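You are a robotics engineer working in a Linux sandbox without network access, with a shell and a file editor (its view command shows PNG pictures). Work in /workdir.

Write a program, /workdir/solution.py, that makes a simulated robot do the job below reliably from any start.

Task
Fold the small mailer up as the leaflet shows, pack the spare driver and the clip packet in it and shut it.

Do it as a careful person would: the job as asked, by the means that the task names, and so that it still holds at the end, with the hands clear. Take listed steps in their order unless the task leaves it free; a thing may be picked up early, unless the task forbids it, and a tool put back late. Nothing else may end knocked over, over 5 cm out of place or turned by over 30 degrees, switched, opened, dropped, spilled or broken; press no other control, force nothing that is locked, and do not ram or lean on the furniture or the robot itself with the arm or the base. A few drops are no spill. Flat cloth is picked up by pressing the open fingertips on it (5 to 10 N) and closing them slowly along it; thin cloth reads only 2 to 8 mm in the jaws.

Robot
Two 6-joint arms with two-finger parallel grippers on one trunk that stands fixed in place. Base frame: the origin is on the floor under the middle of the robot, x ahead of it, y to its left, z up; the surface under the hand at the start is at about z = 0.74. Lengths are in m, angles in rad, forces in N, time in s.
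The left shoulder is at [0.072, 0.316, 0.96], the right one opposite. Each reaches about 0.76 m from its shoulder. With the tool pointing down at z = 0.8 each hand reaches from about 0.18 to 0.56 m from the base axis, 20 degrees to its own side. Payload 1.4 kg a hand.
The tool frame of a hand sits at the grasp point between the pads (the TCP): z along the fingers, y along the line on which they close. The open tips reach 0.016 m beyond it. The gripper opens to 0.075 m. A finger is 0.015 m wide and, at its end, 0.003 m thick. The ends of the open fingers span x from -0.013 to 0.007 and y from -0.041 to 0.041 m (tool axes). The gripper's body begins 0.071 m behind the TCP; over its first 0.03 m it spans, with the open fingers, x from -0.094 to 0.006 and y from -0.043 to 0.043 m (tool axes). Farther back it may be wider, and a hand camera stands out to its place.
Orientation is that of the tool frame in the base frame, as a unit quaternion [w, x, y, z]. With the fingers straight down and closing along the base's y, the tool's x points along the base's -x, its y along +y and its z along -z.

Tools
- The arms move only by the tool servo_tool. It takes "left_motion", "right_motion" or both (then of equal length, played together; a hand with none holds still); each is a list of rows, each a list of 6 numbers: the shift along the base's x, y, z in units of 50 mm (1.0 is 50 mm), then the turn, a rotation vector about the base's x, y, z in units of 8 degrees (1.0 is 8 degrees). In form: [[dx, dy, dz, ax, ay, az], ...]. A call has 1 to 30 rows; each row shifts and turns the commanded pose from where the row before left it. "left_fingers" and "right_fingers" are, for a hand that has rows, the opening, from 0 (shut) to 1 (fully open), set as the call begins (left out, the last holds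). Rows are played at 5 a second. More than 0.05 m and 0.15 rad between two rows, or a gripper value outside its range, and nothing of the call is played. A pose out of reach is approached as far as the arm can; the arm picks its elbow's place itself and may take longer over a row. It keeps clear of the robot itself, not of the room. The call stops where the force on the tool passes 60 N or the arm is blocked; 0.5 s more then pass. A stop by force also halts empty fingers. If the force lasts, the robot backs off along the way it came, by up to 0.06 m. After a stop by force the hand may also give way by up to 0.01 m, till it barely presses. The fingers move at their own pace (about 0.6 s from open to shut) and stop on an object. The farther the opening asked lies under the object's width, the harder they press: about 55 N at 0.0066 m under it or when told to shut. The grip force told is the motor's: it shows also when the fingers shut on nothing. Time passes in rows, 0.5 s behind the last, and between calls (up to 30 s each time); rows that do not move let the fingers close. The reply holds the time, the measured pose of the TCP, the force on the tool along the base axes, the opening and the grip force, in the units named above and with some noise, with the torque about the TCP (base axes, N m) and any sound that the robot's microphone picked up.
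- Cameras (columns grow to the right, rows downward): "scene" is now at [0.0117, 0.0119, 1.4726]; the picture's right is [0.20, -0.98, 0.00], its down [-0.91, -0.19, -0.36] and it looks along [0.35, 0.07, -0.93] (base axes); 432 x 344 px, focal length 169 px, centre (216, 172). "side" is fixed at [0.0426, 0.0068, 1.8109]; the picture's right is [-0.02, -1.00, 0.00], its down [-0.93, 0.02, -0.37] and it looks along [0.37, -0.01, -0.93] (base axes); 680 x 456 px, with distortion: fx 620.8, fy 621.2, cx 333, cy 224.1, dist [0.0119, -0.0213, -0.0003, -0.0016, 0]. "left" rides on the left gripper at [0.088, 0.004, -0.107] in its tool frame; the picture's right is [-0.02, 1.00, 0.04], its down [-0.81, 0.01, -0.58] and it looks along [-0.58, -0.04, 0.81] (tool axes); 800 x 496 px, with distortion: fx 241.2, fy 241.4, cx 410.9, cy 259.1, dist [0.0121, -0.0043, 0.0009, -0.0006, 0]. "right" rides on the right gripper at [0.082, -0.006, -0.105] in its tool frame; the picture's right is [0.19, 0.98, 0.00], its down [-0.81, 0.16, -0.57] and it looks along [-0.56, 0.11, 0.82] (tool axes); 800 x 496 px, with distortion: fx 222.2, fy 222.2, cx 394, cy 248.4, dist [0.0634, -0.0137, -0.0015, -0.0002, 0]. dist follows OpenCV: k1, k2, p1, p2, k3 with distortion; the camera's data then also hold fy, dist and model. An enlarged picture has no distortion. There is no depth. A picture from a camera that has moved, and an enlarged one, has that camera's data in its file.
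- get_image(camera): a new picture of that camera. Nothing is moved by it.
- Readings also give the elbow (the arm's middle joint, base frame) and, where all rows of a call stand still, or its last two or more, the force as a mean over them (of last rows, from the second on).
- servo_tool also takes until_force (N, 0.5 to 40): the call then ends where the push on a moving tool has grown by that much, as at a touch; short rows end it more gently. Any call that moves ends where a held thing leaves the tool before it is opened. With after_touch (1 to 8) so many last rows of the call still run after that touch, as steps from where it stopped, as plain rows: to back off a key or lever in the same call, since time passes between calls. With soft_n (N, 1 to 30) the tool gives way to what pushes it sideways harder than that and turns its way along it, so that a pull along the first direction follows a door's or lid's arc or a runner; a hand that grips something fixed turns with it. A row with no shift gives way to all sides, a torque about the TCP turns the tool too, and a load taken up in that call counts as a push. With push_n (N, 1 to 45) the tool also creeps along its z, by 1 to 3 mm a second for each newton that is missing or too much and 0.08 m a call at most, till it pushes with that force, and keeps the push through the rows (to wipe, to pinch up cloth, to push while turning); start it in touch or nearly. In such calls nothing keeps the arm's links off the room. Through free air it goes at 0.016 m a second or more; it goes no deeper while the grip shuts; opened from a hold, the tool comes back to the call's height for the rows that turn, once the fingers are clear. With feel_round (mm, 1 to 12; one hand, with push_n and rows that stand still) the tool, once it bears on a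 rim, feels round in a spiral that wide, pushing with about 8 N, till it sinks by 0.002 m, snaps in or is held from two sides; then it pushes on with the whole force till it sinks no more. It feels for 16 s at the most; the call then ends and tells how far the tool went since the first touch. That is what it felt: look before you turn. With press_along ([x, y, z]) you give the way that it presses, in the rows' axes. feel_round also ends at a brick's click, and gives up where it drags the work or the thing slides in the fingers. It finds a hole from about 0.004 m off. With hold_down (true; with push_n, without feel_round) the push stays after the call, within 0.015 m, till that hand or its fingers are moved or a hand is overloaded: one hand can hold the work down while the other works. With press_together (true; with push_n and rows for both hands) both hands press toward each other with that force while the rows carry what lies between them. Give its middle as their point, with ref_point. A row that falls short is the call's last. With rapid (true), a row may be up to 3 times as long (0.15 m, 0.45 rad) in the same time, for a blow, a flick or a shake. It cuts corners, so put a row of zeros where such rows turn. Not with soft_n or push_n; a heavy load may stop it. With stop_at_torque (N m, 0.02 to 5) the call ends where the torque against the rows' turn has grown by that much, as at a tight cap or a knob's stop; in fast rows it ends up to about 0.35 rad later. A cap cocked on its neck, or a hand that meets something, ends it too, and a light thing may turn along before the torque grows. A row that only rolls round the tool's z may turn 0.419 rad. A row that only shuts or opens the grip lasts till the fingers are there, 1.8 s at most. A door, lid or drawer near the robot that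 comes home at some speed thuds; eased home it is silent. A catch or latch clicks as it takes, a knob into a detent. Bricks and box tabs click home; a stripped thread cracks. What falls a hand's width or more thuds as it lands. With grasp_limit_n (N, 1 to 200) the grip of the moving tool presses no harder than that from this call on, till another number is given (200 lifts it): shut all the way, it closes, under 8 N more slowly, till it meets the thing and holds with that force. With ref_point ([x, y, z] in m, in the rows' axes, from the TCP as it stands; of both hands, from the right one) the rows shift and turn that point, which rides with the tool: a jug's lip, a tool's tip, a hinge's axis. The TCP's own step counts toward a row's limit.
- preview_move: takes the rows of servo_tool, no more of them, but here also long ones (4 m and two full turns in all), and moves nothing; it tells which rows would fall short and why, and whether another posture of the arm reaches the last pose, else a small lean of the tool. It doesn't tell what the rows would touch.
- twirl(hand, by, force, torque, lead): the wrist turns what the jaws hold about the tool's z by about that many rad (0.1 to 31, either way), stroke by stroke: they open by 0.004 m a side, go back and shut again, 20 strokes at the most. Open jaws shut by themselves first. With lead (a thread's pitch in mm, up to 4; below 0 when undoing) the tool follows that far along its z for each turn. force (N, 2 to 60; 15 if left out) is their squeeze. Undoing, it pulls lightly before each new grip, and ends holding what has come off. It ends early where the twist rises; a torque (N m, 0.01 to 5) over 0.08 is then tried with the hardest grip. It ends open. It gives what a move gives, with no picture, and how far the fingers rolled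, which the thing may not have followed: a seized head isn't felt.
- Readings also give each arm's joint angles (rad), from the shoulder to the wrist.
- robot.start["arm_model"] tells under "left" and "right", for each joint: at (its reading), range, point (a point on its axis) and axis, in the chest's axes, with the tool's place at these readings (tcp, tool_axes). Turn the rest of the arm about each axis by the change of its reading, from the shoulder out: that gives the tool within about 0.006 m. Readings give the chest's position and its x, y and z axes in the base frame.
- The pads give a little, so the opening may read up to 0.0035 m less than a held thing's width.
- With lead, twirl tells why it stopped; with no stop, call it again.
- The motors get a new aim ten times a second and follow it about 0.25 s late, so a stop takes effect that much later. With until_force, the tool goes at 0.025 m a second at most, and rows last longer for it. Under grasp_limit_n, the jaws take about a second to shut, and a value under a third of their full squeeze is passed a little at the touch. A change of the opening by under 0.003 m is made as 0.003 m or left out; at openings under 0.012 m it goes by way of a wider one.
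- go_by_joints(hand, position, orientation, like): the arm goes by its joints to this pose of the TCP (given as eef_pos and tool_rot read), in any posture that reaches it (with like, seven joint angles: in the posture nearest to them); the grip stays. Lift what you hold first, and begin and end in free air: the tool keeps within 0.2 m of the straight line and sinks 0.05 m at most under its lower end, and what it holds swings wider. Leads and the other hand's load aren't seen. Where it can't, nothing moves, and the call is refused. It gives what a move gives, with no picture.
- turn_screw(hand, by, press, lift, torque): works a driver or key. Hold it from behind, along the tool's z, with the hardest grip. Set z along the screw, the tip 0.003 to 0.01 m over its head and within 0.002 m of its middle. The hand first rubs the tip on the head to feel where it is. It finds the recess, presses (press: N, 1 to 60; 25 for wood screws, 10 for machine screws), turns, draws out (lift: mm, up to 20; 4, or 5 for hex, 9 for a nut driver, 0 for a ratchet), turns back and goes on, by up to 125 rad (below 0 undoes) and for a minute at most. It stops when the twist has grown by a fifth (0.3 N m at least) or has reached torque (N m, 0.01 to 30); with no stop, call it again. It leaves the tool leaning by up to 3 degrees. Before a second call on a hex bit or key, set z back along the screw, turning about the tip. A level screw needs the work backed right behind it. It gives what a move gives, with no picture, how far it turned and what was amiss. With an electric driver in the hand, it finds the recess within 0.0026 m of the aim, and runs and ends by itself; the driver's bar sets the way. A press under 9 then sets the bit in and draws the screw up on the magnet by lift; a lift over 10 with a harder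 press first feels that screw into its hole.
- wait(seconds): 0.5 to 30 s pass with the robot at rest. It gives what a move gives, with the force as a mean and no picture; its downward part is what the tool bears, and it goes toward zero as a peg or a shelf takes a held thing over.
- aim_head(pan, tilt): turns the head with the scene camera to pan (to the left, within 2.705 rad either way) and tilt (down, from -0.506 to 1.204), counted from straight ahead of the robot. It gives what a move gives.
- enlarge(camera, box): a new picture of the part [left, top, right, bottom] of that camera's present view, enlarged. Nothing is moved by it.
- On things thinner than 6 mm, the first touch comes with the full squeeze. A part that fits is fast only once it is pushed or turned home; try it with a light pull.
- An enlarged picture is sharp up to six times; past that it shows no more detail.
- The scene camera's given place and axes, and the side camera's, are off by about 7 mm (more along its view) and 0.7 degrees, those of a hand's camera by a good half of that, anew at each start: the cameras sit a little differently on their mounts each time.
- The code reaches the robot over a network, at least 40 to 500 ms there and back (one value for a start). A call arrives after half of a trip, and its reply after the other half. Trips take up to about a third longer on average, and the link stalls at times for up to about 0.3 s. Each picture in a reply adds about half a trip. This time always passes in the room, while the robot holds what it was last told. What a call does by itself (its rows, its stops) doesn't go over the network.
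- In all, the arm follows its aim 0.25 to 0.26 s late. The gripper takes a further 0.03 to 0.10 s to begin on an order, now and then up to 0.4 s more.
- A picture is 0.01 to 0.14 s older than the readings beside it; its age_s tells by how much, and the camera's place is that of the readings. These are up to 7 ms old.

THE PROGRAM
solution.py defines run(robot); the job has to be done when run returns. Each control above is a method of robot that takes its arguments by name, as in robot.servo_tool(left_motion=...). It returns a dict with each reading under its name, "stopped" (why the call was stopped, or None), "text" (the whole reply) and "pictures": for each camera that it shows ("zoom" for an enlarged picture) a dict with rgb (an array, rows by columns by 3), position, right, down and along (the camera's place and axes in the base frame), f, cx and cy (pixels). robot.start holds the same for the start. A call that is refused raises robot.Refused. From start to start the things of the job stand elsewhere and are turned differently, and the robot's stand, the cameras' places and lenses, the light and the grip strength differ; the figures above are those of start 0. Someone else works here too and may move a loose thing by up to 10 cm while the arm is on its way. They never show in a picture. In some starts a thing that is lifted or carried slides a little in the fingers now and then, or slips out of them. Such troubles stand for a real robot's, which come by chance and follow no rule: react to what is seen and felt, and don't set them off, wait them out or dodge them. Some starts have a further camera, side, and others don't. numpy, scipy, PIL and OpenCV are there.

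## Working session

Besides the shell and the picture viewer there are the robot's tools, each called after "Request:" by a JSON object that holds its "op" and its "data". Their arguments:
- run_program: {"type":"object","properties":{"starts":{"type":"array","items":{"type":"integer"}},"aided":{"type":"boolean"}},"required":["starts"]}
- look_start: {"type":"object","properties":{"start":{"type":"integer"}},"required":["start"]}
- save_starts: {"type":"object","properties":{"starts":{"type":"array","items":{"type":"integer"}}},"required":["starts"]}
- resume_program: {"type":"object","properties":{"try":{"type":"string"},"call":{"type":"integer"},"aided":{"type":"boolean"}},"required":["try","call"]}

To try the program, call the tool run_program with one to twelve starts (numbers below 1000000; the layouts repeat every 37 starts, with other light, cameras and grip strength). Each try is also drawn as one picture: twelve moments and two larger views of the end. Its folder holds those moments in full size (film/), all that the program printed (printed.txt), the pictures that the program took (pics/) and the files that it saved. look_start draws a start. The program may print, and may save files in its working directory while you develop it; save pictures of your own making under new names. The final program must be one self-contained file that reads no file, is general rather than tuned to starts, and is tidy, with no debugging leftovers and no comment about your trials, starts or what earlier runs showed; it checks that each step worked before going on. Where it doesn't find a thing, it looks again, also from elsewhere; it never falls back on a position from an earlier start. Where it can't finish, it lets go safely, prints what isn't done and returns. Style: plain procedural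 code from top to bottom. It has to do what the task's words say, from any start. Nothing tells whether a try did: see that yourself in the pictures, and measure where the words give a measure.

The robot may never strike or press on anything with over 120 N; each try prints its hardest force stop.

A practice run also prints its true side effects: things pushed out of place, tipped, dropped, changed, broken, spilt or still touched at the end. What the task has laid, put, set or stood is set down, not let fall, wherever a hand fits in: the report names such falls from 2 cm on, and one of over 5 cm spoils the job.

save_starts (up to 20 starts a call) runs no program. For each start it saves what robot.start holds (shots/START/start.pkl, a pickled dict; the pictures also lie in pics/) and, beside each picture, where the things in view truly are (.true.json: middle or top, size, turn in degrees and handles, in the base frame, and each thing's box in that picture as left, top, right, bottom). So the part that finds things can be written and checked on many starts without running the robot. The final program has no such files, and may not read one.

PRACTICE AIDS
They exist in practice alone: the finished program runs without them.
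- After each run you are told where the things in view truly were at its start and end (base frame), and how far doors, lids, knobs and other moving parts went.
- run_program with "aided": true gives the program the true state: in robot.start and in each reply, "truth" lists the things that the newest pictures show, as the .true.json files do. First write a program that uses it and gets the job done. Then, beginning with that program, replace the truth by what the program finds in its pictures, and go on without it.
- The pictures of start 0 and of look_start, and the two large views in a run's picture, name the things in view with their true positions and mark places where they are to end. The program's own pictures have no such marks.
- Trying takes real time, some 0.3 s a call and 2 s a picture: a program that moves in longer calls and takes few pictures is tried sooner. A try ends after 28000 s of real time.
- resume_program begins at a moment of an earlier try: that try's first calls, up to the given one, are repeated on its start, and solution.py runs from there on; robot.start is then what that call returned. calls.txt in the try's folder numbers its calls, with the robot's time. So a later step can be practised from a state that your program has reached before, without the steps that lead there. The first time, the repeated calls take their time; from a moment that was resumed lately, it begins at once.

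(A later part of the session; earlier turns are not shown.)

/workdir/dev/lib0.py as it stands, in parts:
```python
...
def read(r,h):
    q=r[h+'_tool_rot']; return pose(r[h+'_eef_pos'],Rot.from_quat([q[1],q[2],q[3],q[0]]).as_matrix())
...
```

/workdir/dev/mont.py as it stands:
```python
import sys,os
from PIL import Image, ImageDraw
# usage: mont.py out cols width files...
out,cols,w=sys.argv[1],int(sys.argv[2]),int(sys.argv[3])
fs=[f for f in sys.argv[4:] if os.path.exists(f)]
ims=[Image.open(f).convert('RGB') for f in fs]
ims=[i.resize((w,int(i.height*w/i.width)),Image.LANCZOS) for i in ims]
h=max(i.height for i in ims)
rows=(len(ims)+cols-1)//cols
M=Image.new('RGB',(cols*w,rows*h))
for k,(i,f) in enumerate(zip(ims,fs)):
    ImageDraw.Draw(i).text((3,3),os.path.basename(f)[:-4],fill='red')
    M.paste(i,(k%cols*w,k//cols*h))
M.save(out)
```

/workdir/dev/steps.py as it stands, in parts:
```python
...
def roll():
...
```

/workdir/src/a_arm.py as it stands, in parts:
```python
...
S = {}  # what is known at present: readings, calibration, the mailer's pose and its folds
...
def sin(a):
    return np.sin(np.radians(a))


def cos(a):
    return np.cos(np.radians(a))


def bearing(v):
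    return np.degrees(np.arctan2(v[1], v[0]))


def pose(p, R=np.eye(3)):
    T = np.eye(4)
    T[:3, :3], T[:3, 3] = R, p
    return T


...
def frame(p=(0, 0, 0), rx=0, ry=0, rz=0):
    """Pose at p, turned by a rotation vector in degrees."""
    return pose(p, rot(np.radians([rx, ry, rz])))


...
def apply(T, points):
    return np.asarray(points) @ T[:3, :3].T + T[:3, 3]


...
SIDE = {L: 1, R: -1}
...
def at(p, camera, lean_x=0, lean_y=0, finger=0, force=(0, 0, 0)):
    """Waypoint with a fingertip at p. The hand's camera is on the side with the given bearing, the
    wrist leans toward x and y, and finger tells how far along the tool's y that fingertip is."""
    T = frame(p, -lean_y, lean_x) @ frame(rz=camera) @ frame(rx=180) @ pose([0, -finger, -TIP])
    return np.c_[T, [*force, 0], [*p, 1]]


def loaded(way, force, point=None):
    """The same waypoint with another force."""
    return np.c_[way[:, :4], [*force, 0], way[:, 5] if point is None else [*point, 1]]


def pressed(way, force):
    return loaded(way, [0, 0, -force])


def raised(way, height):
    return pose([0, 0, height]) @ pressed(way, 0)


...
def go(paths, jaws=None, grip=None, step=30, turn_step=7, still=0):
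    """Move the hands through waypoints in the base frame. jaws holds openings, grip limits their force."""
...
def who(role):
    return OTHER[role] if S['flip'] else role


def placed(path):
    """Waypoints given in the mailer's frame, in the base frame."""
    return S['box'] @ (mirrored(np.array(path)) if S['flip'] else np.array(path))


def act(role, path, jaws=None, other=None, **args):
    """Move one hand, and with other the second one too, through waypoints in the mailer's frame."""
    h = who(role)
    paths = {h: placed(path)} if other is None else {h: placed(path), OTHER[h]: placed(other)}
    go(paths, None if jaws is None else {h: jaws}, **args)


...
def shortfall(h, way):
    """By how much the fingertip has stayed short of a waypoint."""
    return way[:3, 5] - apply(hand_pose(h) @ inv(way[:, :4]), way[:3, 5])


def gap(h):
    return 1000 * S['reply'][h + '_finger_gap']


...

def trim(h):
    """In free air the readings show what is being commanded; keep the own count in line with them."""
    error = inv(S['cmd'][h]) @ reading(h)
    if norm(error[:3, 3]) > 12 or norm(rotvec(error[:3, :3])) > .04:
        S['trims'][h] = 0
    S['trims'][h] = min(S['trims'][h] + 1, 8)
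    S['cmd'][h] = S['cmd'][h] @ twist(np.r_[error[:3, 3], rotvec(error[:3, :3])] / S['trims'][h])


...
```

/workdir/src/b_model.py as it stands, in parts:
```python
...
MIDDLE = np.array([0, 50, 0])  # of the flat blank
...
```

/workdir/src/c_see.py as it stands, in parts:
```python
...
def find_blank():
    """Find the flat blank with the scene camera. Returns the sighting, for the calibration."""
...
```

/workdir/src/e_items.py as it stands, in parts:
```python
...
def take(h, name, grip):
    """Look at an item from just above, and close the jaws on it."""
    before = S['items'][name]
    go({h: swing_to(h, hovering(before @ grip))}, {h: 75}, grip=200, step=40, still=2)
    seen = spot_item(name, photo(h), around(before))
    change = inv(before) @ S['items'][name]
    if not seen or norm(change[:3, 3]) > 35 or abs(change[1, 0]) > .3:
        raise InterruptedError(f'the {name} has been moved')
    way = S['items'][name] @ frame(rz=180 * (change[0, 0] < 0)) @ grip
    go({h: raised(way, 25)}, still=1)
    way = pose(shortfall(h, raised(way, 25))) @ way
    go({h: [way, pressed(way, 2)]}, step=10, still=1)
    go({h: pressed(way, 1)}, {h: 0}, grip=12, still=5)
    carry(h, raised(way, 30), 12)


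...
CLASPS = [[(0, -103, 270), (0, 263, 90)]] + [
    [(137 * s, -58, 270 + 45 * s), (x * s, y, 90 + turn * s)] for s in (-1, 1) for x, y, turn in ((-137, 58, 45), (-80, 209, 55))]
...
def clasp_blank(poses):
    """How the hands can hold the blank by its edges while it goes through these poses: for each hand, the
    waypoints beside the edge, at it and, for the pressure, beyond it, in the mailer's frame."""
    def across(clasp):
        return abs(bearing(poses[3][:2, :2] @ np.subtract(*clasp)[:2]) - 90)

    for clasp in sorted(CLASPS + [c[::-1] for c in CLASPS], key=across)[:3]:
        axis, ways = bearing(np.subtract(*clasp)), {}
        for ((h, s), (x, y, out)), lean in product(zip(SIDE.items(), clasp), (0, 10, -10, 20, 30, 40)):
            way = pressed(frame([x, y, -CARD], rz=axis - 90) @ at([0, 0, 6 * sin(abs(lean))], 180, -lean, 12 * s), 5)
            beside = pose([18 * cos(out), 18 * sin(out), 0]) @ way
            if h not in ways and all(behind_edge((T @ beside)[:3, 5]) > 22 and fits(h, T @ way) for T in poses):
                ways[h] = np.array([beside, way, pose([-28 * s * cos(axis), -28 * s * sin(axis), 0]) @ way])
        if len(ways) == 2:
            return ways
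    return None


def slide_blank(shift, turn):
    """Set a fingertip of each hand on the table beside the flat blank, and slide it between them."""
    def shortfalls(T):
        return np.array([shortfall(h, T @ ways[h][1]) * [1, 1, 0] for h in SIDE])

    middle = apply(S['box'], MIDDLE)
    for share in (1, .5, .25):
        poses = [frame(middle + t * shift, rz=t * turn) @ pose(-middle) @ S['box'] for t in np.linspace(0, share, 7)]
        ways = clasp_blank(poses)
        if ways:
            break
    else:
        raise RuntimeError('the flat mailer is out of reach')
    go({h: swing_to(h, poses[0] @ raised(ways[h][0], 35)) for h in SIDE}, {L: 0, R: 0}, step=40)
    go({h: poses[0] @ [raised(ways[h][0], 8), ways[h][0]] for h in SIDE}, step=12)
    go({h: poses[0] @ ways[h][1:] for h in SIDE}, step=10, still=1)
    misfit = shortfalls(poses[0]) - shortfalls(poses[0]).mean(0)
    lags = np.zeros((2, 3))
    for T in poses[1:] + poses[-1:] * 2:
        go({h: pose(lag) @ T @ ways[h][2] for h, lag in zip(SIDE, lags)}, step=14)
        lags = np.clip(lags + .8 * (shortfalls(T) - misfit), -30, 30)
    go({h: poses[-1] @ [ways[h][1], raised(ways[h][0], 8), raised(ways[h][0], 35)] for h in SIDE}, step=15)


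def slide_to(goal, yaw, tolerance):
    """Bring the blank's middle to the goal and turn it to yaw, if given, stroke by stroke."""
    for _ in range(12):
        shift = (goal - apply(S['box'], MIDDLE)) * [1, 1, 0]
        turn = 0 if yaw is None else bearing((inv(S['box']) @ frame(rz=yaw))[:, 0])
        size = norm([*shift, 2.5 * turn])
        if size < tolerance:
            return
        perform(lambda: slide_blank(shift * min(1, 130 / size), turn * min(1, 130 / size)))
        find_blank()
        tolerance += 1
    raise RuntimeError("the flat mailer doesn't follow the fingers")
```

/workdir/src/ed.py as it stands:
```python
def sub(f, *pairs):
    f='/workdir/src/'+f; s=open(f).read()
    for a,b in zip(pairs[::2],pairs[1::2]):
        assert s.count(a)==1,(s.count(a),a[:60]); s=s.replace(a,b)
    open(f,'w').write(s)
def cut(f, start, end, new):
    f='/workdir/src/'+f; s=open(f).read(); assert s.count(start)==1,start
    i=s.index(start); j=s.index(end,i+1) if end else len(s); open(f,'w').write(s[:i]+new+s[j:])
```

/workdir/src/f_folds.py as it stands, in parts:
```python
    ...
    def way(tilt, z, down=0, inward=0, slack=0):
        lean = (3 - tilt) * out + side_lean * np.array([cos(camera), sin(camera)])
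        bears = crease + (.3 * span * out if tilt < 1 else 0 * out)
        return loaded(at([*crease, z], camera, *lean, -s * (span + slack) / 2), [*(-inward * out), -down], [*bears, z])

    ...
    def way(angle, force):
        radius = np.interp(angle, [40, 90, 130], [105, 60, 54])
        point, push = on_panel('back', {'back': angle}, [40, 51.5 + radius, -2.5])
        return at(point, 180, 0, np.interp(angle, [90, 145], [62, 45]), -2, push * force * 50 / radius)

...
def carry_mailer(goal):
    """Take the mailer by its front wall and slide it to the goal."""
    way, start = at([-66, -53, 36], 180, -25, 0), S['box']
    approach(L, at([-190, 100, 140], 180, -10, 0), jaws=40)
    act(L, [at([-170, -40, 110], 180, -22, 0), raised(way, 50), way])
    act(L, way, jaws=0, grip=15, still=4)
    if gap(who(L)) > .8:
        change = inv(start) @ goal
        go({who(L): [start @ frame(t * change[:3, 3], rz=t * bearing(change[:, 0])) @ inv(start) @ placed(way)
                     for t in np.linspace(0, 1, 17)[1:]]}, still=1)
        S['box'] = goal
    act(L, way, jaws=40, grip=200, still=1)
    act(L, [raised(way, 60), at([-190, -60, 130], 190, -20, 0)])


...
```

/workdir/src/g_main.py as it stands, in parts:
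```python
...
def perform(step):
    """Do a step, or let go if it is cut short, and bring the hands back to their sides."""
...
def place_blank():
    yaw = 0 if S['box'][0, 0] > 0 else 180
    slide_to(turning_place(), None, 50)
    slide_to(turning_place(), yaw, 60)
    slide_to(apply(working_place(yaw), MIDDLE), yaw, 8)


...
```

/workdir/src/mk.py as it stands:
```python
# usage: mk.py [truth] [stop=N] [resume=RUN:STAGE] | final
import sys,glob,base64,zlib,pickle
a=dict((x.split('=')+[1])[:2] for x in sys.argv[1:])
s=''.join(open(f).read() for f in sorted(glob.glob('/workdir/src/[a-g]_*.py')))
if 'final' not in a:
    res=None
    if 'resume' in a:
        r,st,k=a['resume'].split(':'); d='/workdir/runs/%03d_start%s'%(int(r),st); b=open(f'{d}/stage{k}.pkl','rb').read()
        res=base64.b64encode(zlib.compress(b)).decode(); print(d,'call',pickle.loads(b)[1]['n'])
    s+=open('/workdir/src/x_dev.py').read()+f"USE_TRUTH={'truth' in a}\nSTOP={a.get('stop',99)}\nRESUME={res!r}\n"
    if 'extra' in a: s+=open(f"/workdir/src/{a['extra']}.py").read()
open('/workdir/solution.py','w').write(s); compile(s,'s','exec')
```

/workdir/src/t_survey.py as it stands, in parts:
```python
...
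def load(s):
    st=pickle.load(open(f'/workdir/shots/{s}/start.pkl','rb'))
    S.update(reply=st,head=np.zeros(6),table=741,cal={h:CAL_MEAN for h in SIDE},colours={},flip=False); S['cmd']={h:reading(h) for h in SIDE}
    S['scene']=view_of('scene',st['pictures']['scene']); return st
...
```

```bash
cd /workdir && cat > /tmp/e.py <<'EOF'
exec(open('/workdir/src/ed.py').read())
sub('a_arm.py','''def trim(h):''','''def close_jaws(h, way, grip):
    """Shut the jaws with a limited force, and wait until they have stopped."""
    for _ in range(6):
        before = gap(h)
        go({h: way}, {h: 0}, grip=grip, still=3)
        if before - gap(h) < 1:
            return


def trim(h):''')
sub('f_folds.py',"    act(L, way, jaws=0, grip=15, still=4)\n","    close_jaws(who(L), placed(way), 15)\n")
sub('e_items.py','''    go({h: pressed(way, 1)}, {h: 0}, grip=12, still=5)
''','''    height = -shortfall(h, way)[2]
    if height > 10:
        raise InterruptedError(f'a finger has come down on the {name}')
    close_jaws(h, raised(way, height + 2), 12)
''',
'''    waypoints beside the edge, at it and, for the pressure, beyond it, in the mailer's frame."""''',
'''    waypoints beside the edge, pushing up to it and holding it, in the mailer's frame."""''',
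'''@ at([0, 0, 6 * sin(abs(lean))], 180, -lean, 12 * s), 5)''','''@ at([0, 0, 6 * sin(abs(lean))], 180, -lean, 12 * s), 4)''',
'''                ways[h] = np.array([beside, way, pose([-28 * s * cos(axis), -28 * s * sin(axis), 0]) @ way])
''','''                ways[h] = np.array([beside] + [loaded(way, [-s * push * cos(axis), -s * push * sin(axis), -down])
                                               for push, down in ((3, 4), (6.5, 4), (2.5, 3))])
''')
cut('e_items.py','''    go({h: poses[0] @ ways[h][1:] for h in SIDE}, step=10, still=1)''','''def slide_to''','''    ways = {h: pose([0, 0, -shortfall(h, poses[0] @ way[0])[2]]) @ way for h, way in ways.items()}
    go({h: poses[0] @ ways[h][1:] for h in SIDE}, step=10, still=1)
    ways = {h: inv(poses[0]) @ pose(-shortfall(h, poses[0] @ way[3])) @ poses[0] @ way for h, way in ways.items()}
    travel = {h: ((poses[1] - poses[0]) @ way[3])[:3, 5] for h, way in ways.items()}
    friction = {h: 2.5 * travel[h] / (norm(travel[h]) + .5) for h in SIDE}
    for T in poses[1:] + poses[-1:]:
        goals = {h: T @ way[3] for h, way in ways.items()}
        go({h: loaded(goal, goal[:3, 4] + friction[h]) for h, goal in goals.items()}, step=14)
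        for h, goal in goals.items():
            friction[h] += shortfall(h, goal) * [.08, .08, 0]
            friction[h] *= min(1, 5 / (norm(friction[h]) + .01))
    go({h: poses[-1] @ [pressed(way[3], 2), raised(way[0], 8), raised(way[0], 35)] for h, way in ways.items()}, step=15)


''')
cut('e_items.py','''    def shortfalls(T):''','''    middle = apply(S['box'], MIDDLE)
    for share''','')
sub('g_main.py','MIDDLE), yaw, 8)','MIDDLE), yaw, 10)')
EOF
python3 /tmp/e.py && python3 src/mk.py truth stop=0
```

```text
(no output)
```

Request:
{"op": "run_program", "data": {"starts": [7,25,22], "aided": true}}

```text
start 7: the program ran to its end; ended at 214 s after 144 calls; force stops 0; side effects: none; picture: runs/078_start7/film.png
truly, at the start (base frame, m): small mailer middle [0.49, -0.122, 0.75], turned -44.0 degrees; spare driver middle [0.542, 0.173, 0.758], turned 103.0 degrees; small mailer inside top [0.493, -0.119, 0.751], turned -44.0 degrees; clip packet middle [0.635, -0.465, 0.757], turned 70.0 degrees; small mailer right front ear middle [0.512, -0.253, 0.75], turned to -0.0 degrees (shut 90.0, open 0.0); small mailer front wall middle [0.434, -0.179, 0.75], turned to 0.0 degrees (shut 90.0, open 0.0)
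truly, at the end (base frame, m): small mailer middle [0.449, -0.066, 0.75], turned -1.0 degrees; spare driver middle [0.526, 0.367, 0.758], turned 90.0 degrees; small mailer inside top [0.449, -0.062, 0.751], turned -1.0 degrees; clip packet middle [0.53, -0.438, 0.757], turned 57.0 degrees; small mailer left front ear middle [0.341, -0.143, 0.75], turned to -0.0 degrees (shut 90.0, open 0.0); small mailer tuck flap middle [0.452, 0.169, 0.75], turned to -0.1 degrees (shut 90.0, open 0.0); small mailer front wall middle [0.448, -0.146, 0.75], turned to -0.0 degrees (shut 90.0, open 0.0); small mailer left lid wing middle [0.353, 0.095, 0.75], turned to 0.1 degrees (shut 90.0, open 0.0); small mailer lid middle [0.451, 0.094, 0.75], turned to 0.0 degrees (shut 90.0, open 0.0); small mailer left outer wall middle [0.332, -0.064, 0.75], turned to -0.1 degrees (shut 90.0, open 0.0); small mailer left wall top middle [0.299, -0.064, 0.75], turned to -0.0 degrees (shut 90.0, open 0.0); small mailer left inner wall middle [0.268, -0.063, 0.75], turned to -0.0 degrees (shut 90.0, open 0.0); small mailer right front ear middle [0.555, -0.146, 0.75], turned to 0.0 degrees (shut 90.0, open 0.0); small mailer right lid wing middle [0.549, 0.093, 0.75], turned to 0.1 degrees (shut 90.0, open 0.0); small mailer left back ear middle [0.343, 0.015, 0.75], turned to 0.0 degrees (shut 90.0, open 0.0); small mailer back wall middle [0.45, 0.015, 0.75], turned to 0.0 degrees (shut 90.0, open 0.0)
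truly, parts that move: small mailer right front ear turns from 90 (shut) to 0 (open) degrees: -0 at the start, -0 to -0 on the way, 0 at the end; small mailer front wall turns from 90 (shut) to 0 (open) degrees: 0 at the start, 0 to 0 on the way, -0 at the end; small mailer left front ear turns from 90 (shut) to 0 (open) degrees: -0 at the start, -0 to -0 on the way, -0 at the end; small mailer right outer wall turns from 90 (shut) to 0 (open) degrees: -0 at the start, -0 to -0 on the way, 0 at the end; small mailer right wall top turns from 90 (shut) to 0 (open) degrees: -0 at the start, -0 to 0.1 on the way, -0 at the end; small mailer right inner wall turns from 90 (shut) to 0 (open) degrees: -0 at the start, -0 to 0.1 on the way, 0 at the end; small mailer left outer wall turns from 90 (shut) to 0 (open) degrees: -0 at the start, -0.1 to -0 on the way, -0.1 at the end; small mailer left wall top turns from 90 (shut) to 0 (open) degrees: -0 at the start, -0 to -0 on the way, -0 at the end

start 25: the program ran to its end; ended at 193 s after 127 calls; force stops 0; side effects: spares hangs over the edge; picture: runs/078_start25/film.png
truly, at the start (base frame, m): small mailer middle [0.531, 0.122, 0.733], turned 17.0 degrees; spare driver middle [0.545, -0.057, 0.742], turned -150.0 degrees; small mailer inside top [0.53, 0.126, 0.735], turned 17.0 degrees; clip packet middle [0.412, 0.477, 0.74], turned -145.0 degrees; small mailer tuck flap middle [0.461, 0.346, 0.733], turned to -0.0 degrees (shut 90.0, open 0.0); small mailer left lid wing middle [0.39, 0.245, 0.733], turned to 0.0 degrees (shut 90.0, open 0.0)
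truly, at the end (base frame, m): small mailer middle [0.455, -0.069, 0.733], turned 0.0 degrees; spare driver middle [0.518, -0.364, 0.742], turned -150.0 degrees; small mailer inside top [0.455, -0.065, 0.735], turned 0.0 degrees; clip packet middle [0.412, 0.477, 0.74], turned -145.0 degrees; small mailer left front ear middle [0.347, -0.147, 0.733], turned to 0.0 degrees (shut 90.0, open 0.0); small mailer tuck flap middle [0.456, 0.166, 0.733], turned to -0.0 degrees (shut 90.0, open 0.0); small mailer front wall middle [0.454, -0.149, 0.733], turned to -0.0 degrees (shut 90.0, open 0.0); small mailer left lid wing middle [0.357, 0.091, 0.733], turned to 0.0 degrees (shut 90.0, open 0.0); small mailer left outer wall middle [0.337, -0.068, 0.733], turned to -0.4 degrees (shut 90.0, open 0.0); small mailer left wall top middle [0.305, -0.068, 0.733], turned to -0.0 degrees (shut 90.0, open 0.0); small mailer left inner wall middle [0.273, -0.068, 0.733], turned to -0.0 degrees (shut 90.0, open 0.0); small mailer lid middle [0.455, 0.091, 0.733], turned to 0.0 degrees (shut 90.0, open 0.0); small mailer right front ear middle [0.562, -0.148, 0.733], turned to 0.1 degrees (shut 90.0, open 0.0); small mailer left back ear middle [0.348, 0.011, 0.733], turned to 0.0 degrees (shut 90.0, open 0.0); small mailer right lid wing middle [0.553, 0.091, 0.733], turned to 0.0 degrees (shut 90.0, open 0.0); small mailer back wall middle [0.455, 0.012, 0.733], turned to 0.0 degrees (shut 90.0, open 0.0)
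truly, parts that move: small mailer tuck flap turns from 90 (shut) to 0 (open) degrees: -0 at the start, -0 to -0 on the way, -0 at the end; small mailer left lid wing turns from 90 (shut) to 0 (open) degrees: 0 at the start, 0 to 0 on the way, 0 at the end; small mailer lid turns from 90 (shut) to 0 (open) degrees: -0 at the start, -0 to -0 on the way, 0 at the end; small mailer left back ear turns from 90 (shut) to 0 (open) degrees: 0 at the start, 0 to 0 on the way, 0 at the end; small mailer back wall turns from 90 (shut) to 0 (open) degrees: -0 at the start, -0 to -0 on the way, 0 at the end; small mailer right lid wing turns from 90 (shut) to 0 (open) degrees: 0 at the start, 0 to 0 on the way, 0 at the end; small mailer left outer wall turns from 90 (shut) to 0 (open) degrees: -0 at the start, -0.4 to -0 on the way, -0.4 at the end; small mailer left wall top turns from 90 (shut) to 0 (open) degrees: -0 at the start, -0 to -0 on the way, -0 at the end

start 22: the program ran to its end; ended at 264 s after 182 calls; force stops 0; side effects: none; picture: runs/078_start22/film.png
truly, at the start (base frame, m): small mailer middle [0.309, 0.252, 0.735], turned -129.0 degrees; spare driver middle [0.242, 0.45, 0.742], turned -38.0 degrees; small mailer inside top [0.312, 0.25, 0.736], turned -129.0 degrees; clip packet middle [0.574, -0.064, 0.74], turned 6.0 degrees; small mailer front wall middle [0.247, 0.303, 0.735], turned to 0.0 degrees (shut 90.0, open 0.0); small mailer left front ear middle [0.315, 0.385, 0.735], turned to -0.0 degrees (shut 90.0, open 0.0); small mailer right front ear middle [0.18, 0.218, 0.735], turned to -0.0 degrees (shut 90.0, open 0.0); small mailer left outer wall middle [0.383, 0.344, 0.735], turned to -0.0 degrees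 (shut 90.0, open 0.0); small mailer right outer wall middle [0.235, 0.161, 0.735], turned to -0.0 degrees (shut 90.0, open 0.0); small mailer left wall top middle [0.403, 0.369, 0.735], turned to -0.0 degrees (shut 90.0, open 0.0); small mailer back wall middle [0.372, 0.202, 0.735], turned to -0.0 degrees (shut 90.0, open 0.0); small mailer right wall top middle [0.215, 0.136, 0.735], turned to -0.0 degrees (shut 90.0, open 0.0); small mailer left back ear middle [0.438, 0.286, 0.735], turned to 0.0 degrees (shut 90.0, open 0.0); small mailer left inner wall middle [0.423, 0.393, 0.735], turned to -0.0 degrees (shut 90.0, open 0.0); small mailer right back ear middle [0.303, 0.119, 0.735], turned to 0.0 degrees (shut 90.0, open 0.0); small mailer right inner wall middle [0.195, 0.111, 0.735], turned to -0.0 degrees (shut 90.0, open 0.0)
truly, at the end (base frame, m): small mailer middle [0.411, 0.072, 0.735], turned 180.0 degrees; spare driver middle [0.242, 0.45, 0.742], turned -38.0 degrees; small mailer inside top [0.411, 0.068, 0.736], turned 180.0 degrees; clip packet middle [0.522, -0.376, 0.74], turned 30.0 degrees; small mailer right front ear middle [0.304, 0.152, 0.735], turned to 0.0 degrees (shut 90.0, open 0.0); small mailer tuck flap middle [0.41, -0.163, 0.735], turned to -0.0 degrees (shut 90.0, open 0.0); small mailer front wall middle [0.412, 0.152, 0.735], turned to -0.0 degrees (shut 90.0, open 0.0); small mailer right lid wing middle [0.312, -0.087, 0.735], turned to 0.0 degrees (shut 90.0, open 0.0); small mailer lid middle [0.41, -0.088, 0.735], turned to 0.0 degrees (shut 90.0, open 0.0); small mailer left front ear middle [0.519, 0.15, 0.735], turned to 0.0 degrees (shut 90.0, open 0.0); small mailer right outer wall middle [0.294, 0.072, 0.735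], turned to -0.0 degrees (shut 90.0, open 0.0); small mailer right wall top middle [0.261, 0.073, 0.735], turned to 0.0 degrees (shut 90.0, open 0.0); small mailer right inner wall middle [0.23, 0.073, 0.735], turned to 0.0 degrees (shut 90.0, open 0.0); small mailer left lid wing middle [0.508, -0.089, 0.735], turned to 0.0 degrees (shut 90.0, open 0.0); small mailer left outer wall middle [0.529, 0.071, 0.735], turned to 0.0 degrees (shut 90.0, open 0.0); small mailer right back ear middle [0.303, -0.007, 0.735], turned to 0.0 degrees (shut 90.0, open 0.0)
truly, parts that move: small mailer front wall turns from 90 (shut) to 0 (open) degrees: 0 at the start, 0 to 0 on the way, -0 at the end; small mailer left front ear turns from 90 (shut) to 0 (open) degrees: -0 at the start, -0 to -0 on the way, 0 at the end; small mailer right front ear turns from 90 (shut) to 0 (open) degrees: -0 at the start, -0 to -0 on the way, 0 at the end; small mailer left outer wall turns from 90 (shut) to 0 (open) degrees: -0 at the start, -0 to -0 on the way, 0 at the end; small mailer right outer wall turns from 90 (shut) to 0 (open) degrees: -0 at the start, -0 to -0 on the way, -0 at the end; small mailer left wall top turns from 90 (shut) to 0 (open) degrees: -0 at the start, -0 to 0.1 on the way, 0.1 at the end; small mailer back wall turns from 90 (shut) to 0 (open) degrees: -0 at the start, -0 to -0 on the way, 0 at the end; small mailer right wall top turns from 90 (shut) to 0 (open) degrees: -0 at the start, -0 to -0 on the way, 0 at the end
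```

```bash
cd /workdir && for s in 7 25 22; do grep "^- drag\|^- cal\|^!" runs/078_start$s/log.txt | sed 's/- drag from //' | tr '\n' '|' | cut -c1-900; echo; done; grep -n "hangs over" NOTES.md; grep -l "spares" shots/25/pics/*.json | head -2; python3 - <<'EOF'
import json,glob
for f in glob.glob('/workdir/shots/25/pics/*.true.json'):
    d=json.load(open(f)); d=d if isinstance(d,list) else d.get('things',d)
    print([x['name'] for x in d if 'mailer' not in x['name']])
EOF
```

```text
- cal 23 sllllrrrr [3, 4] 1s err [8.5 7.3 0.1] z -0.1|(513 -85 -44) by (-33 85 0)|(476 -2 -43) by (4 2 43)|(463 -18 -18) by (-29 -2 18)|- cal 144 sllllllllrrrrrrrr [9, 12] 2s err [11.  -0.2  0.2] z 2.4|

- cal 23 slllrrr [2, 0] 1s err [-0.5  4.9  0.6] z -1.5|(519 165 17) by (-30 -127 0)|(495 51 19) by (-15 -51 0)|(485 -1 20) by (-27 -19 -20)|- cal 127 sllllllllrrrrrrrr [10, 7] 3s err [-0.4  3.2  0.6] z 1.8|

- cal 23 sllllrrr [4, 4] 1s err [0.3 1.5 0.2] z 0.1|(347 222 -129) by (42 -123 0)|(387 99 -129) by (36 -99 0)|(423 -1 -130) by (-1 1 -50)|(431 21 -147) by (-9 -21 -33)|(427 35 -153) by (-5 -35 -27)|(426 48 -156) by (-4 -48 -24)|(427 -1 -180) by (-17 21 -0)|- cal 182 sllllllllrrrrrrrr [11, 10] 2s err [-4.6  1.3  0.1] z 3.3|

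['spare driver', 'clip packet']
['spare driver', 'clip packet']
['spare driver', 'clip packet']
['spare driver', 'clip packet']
```

```bash
cd /workdir && ls runs/078_start25/film | tr '\n' ' '; python3 dev/mont.py v/a.png 2 1300 $(ls runs/078_start25/film/* | head -1) $(ls runs/078_start25/film/* | tail -3)
```

```text
00_0s.png 01_14s.png 02_35s.png 03_46s.png 04_64s.png 05_82s.png 06_95s.png 07_106s.png 08_124s.png 09_137s.png 10_165s.png 11_193s.png 
```

View /workdir/v/a.png

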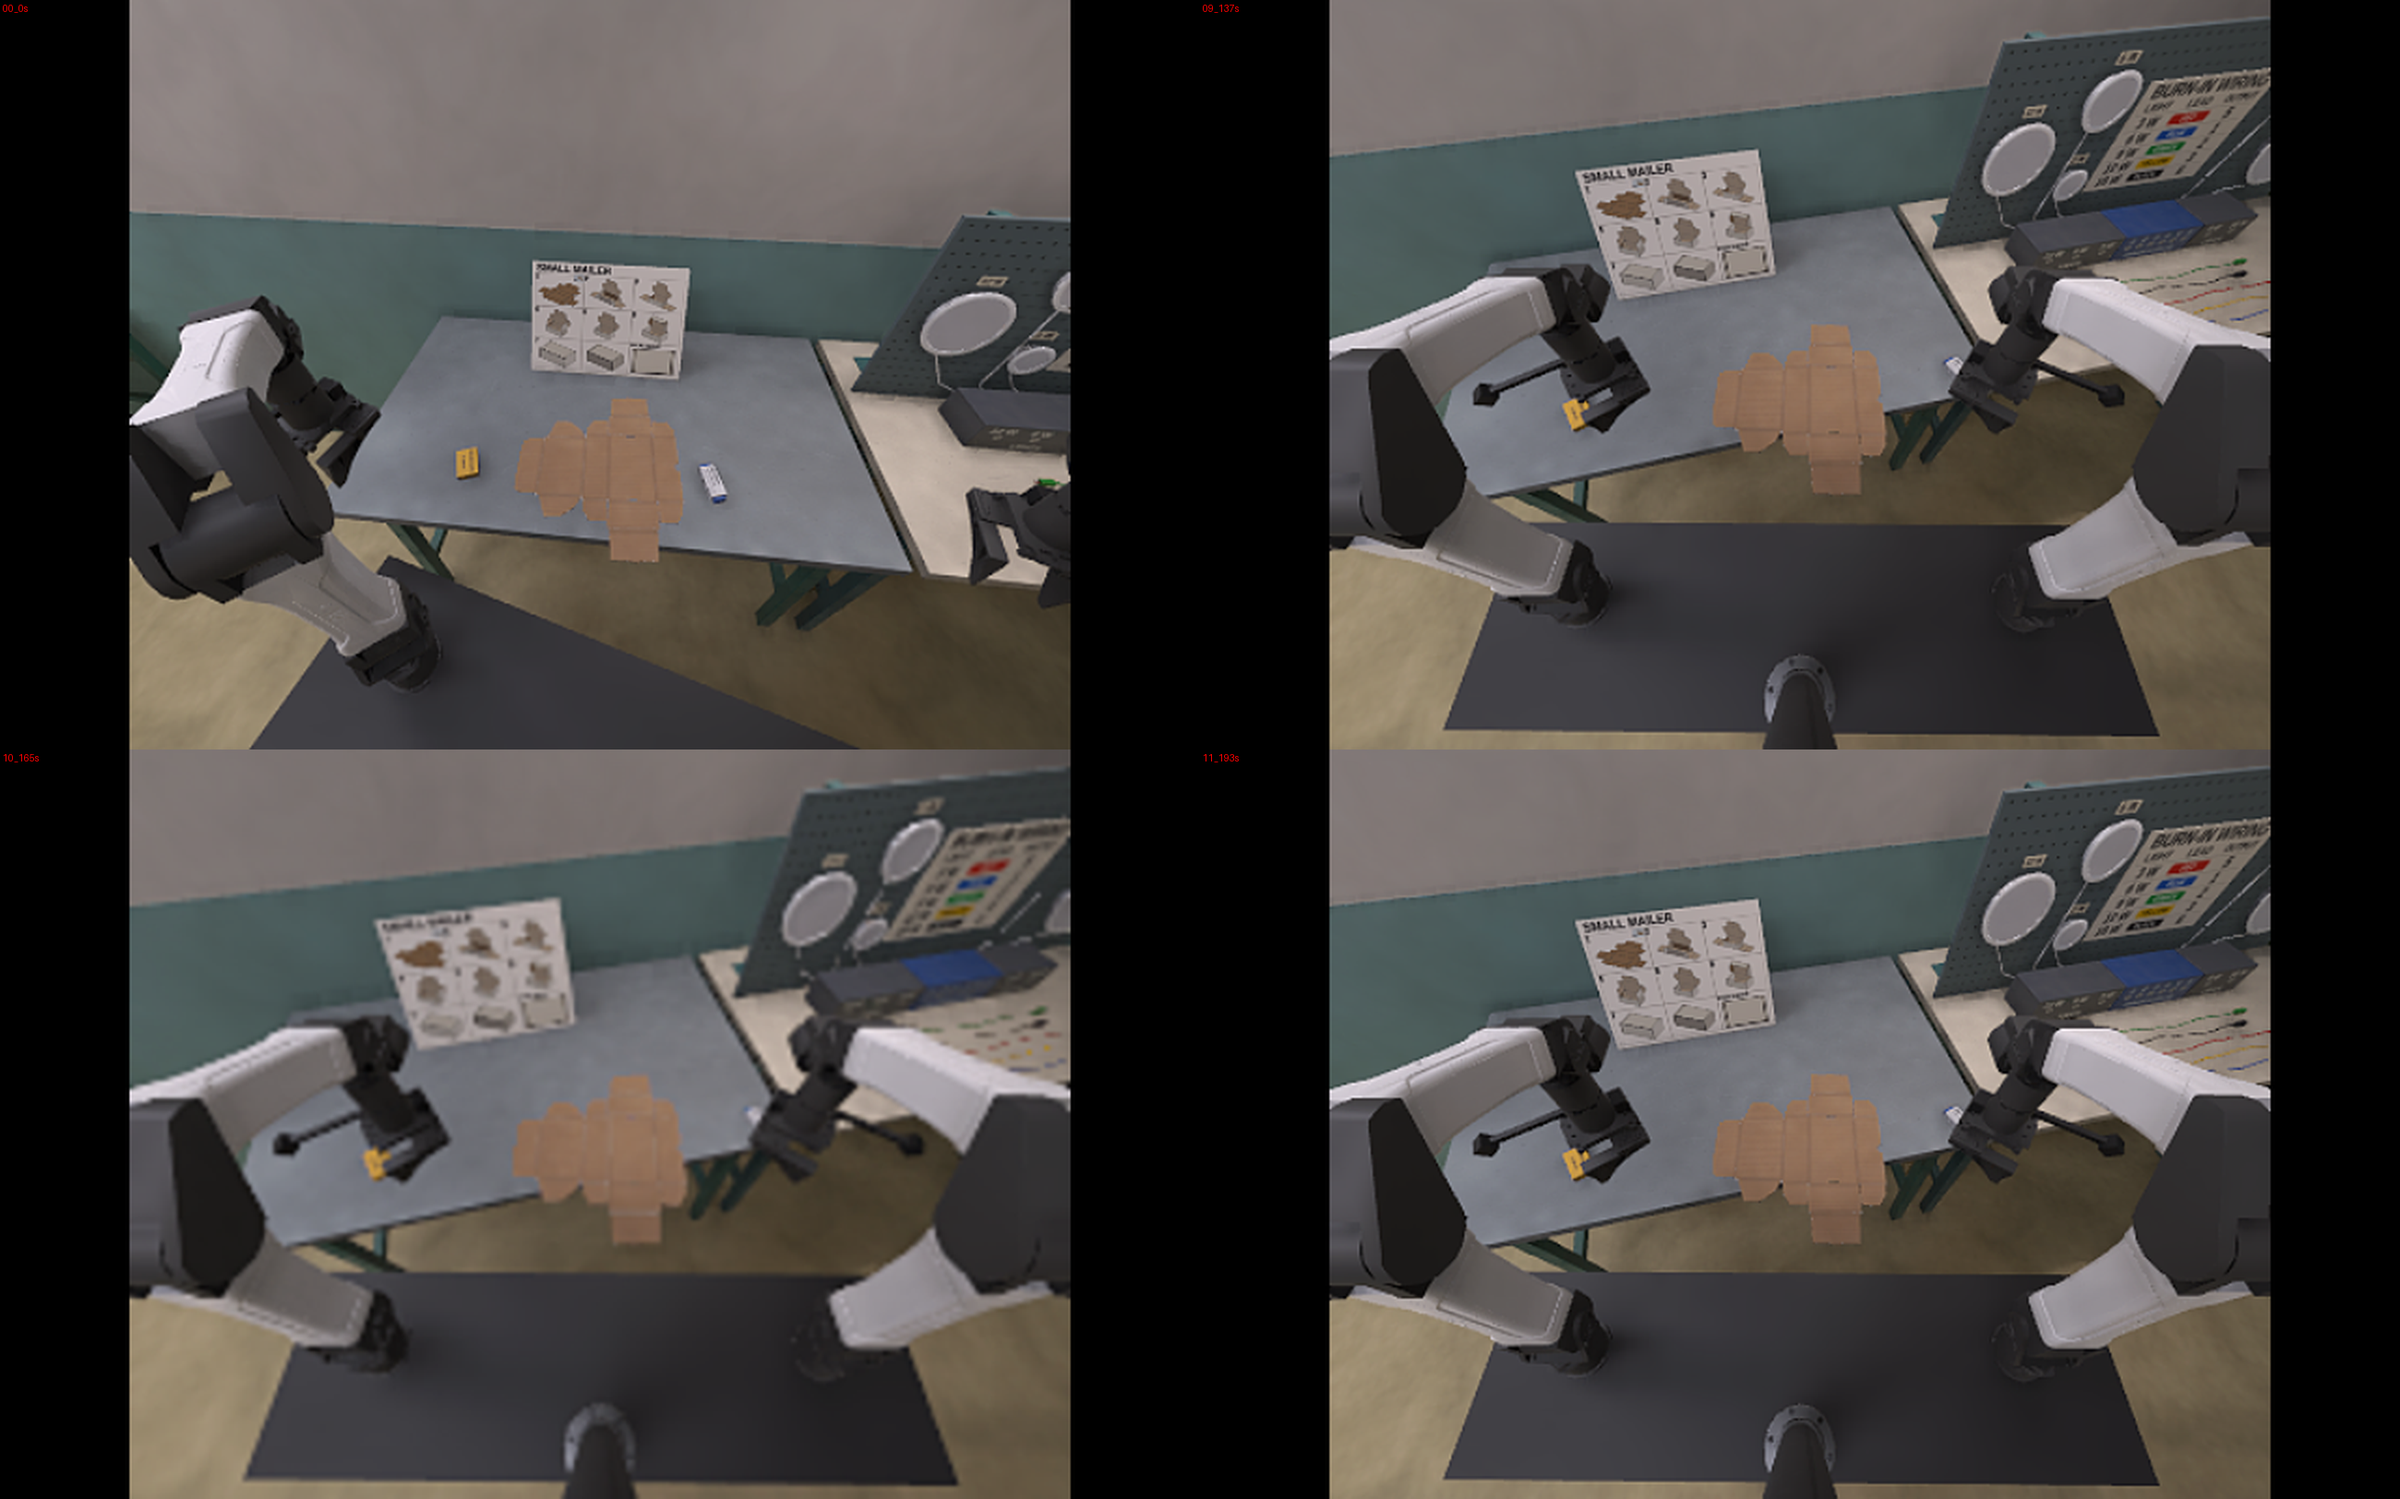

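```bash
cd /workdir; grep -A12 "drag from (431 21" runs/078_start22/log.txt | sed 's/g0.0//g; s/slide_blank//' | cut -c3-130
```

```text
drag from (431 21 -147) by (-9 -21 -33)
93 +10 l(-2 -122 35)e(-2 -1 2)F(2 -3 2) r(0 283 39)e(0 2 3)F(6 -1 -0) box(-1 2 0 0)
94 +11 l(-1 -127 -2)e(-1 -6 -0)F(-0 -1 5) r(7 280 -1)e(7 -1 -2)F(1 -0 4) box(-1 2 0 0)
95 +13 l(-8 -87 2)e(-8 16 3)F(0 -1 2) r(7 246 -1)e(7 -17 0)F(1 0 3) box(-2 -13 -0 0)
96 +19 l(-41 -61 7)e(-22 23 5)F(1 -0 1) r(26 239 0)e(-3 -7 1)F(-5 1 2) box(-2 -18 -2 0)
97 +19 l(-33 -73 1)e(-5 5 -0)F(1 -0 0) r(47 238 1)e(-5 -7 1)F(-7 2 0) box(-2 -21 -3 0)
98 +19 l(-32 -73 1)e(6 0 -1)F(3 -3 3) r(68 238 1)e(-4 -3 2)F(-4 1 3) box(-2 -21 -3 0)
99 +19 l(-40 -68 1)e(7 -3 -1)F(3 -3 2) r(89 236 1)e(-4 -1 2)F(-4 1 3) box(-4 -19 -3 0)
100 +19 l(-52 -58 0)e(4 -1 -1)F(2 -4 3) r(109 233 1)e(-4 3 2)F(-5 1 2) box(-7 -15 -4 0)
101 +19 l(-62 -49 0)e(2 -1 -1)F(2 -2 2) r(129 226 1)e(-4 4 2)F(-4 2 1) box(-10 -13 -5 0)
102 +19 l(-64 -47 0)e(-1 0 -1)F(1 -2 3) r(131 224 1)e(-1 2 2)F(-4 3 2) box(-11 -12 -6 0)
103 +23 l(-72 -63 34)e(2 -1 -3)F(1 -1 -0) r(143 236 34)e(1 -1 0)F(1 -0 -0) box(-11 -12 -6 0)
104 stand_by+3 l(-92 -270 170)e(-0 2 -0)F(-1 1 -0)g74.4 r(281 294 170)e(-1 -2 -0)F(-1 -1 0)g75.0 box(-11 -12 -6 0)
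```

```bash
cd /workdir && cat > /tmp/e.py <<'EOF'
exec(open('/workdir/src/ed.py').read())
sub('e_items.py',"((3, 4), (6.5, 4), (2.5, 3))","((3, 4), (5.5, 4), (2.5, 3))","friction = {h: 2.5 *","friction = {h: 1.4 *",
"    for clasp in sorted(CLASPS + [c[::-1] for c in CLASPS], key=across)[:3]:\n",
"    for clasp in np.roll(sorted(CLASPS + [c[::-1] for c in CLASPS], key=across)[:3], -S['try'], 0):\n")
cut('e_items.py','def slide_to',None,'''def slide_to(goal, yaw, tolerance):
    """Bring the blank's middle to the goal and turn it to yaw, if given. After a poor stroke, hold it elsewhere."""
    S['try'], expected = 0, np.inf
    for stroke in range(12):
        shift = (goal - apply(S['box'], MIDDLE)) * [1, 1, 0]
        turn = 0 if yaw is None else bearing((inv(S['box']) @ frame(rz=yaw))[:, 0])
        size = norm([*shift, 2.5 * turn])
        if size < tolerance + stroke:
            return
        share = min(1, 130 / size)
        S['try'], expected = S['try'] + int(size > expected), size * (1 - share / 2)
        perform(lambda: slide_blank(shift * share, turn * share))
        find_blank()
    raise RuntimeError("the flat mailer doesn't follow the fingers")
''')
EOF
python3 /tmp/e.py && python3 src/mk.py truth && cat src/t_pics.py
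```

```text
# helpers: attach pictures to recorded views
import glob,pickle,os,time,sys,json
from PIL import Image
for f in sorted(glob.glob('/workdir/src/[a-g]_*.py')): exec(open(f).read())
np.set_printoptions(precision=1,suppress=True,linewidth=200)
_IX={}
def attach(d,v):
    if d not in _IX:
        if not os.path.exists(d+'/ix.pkl'): pickle.dump({int(np.array(Image.open(f).convert('RGB')).sum(dtype=np.int64)):f for f in glob.glob(d+'/pics/*.png')},open(d+'/ix.pkl','wb'))
        _IX[d]=pickle.load(open(d+'/ix.pkl','rb'))
    f=_IX[d].get(v['sum'])
    return f and dict(v,rgb=np.array(Image.open(f).convert('RGB'),np.float32),file=f)
```

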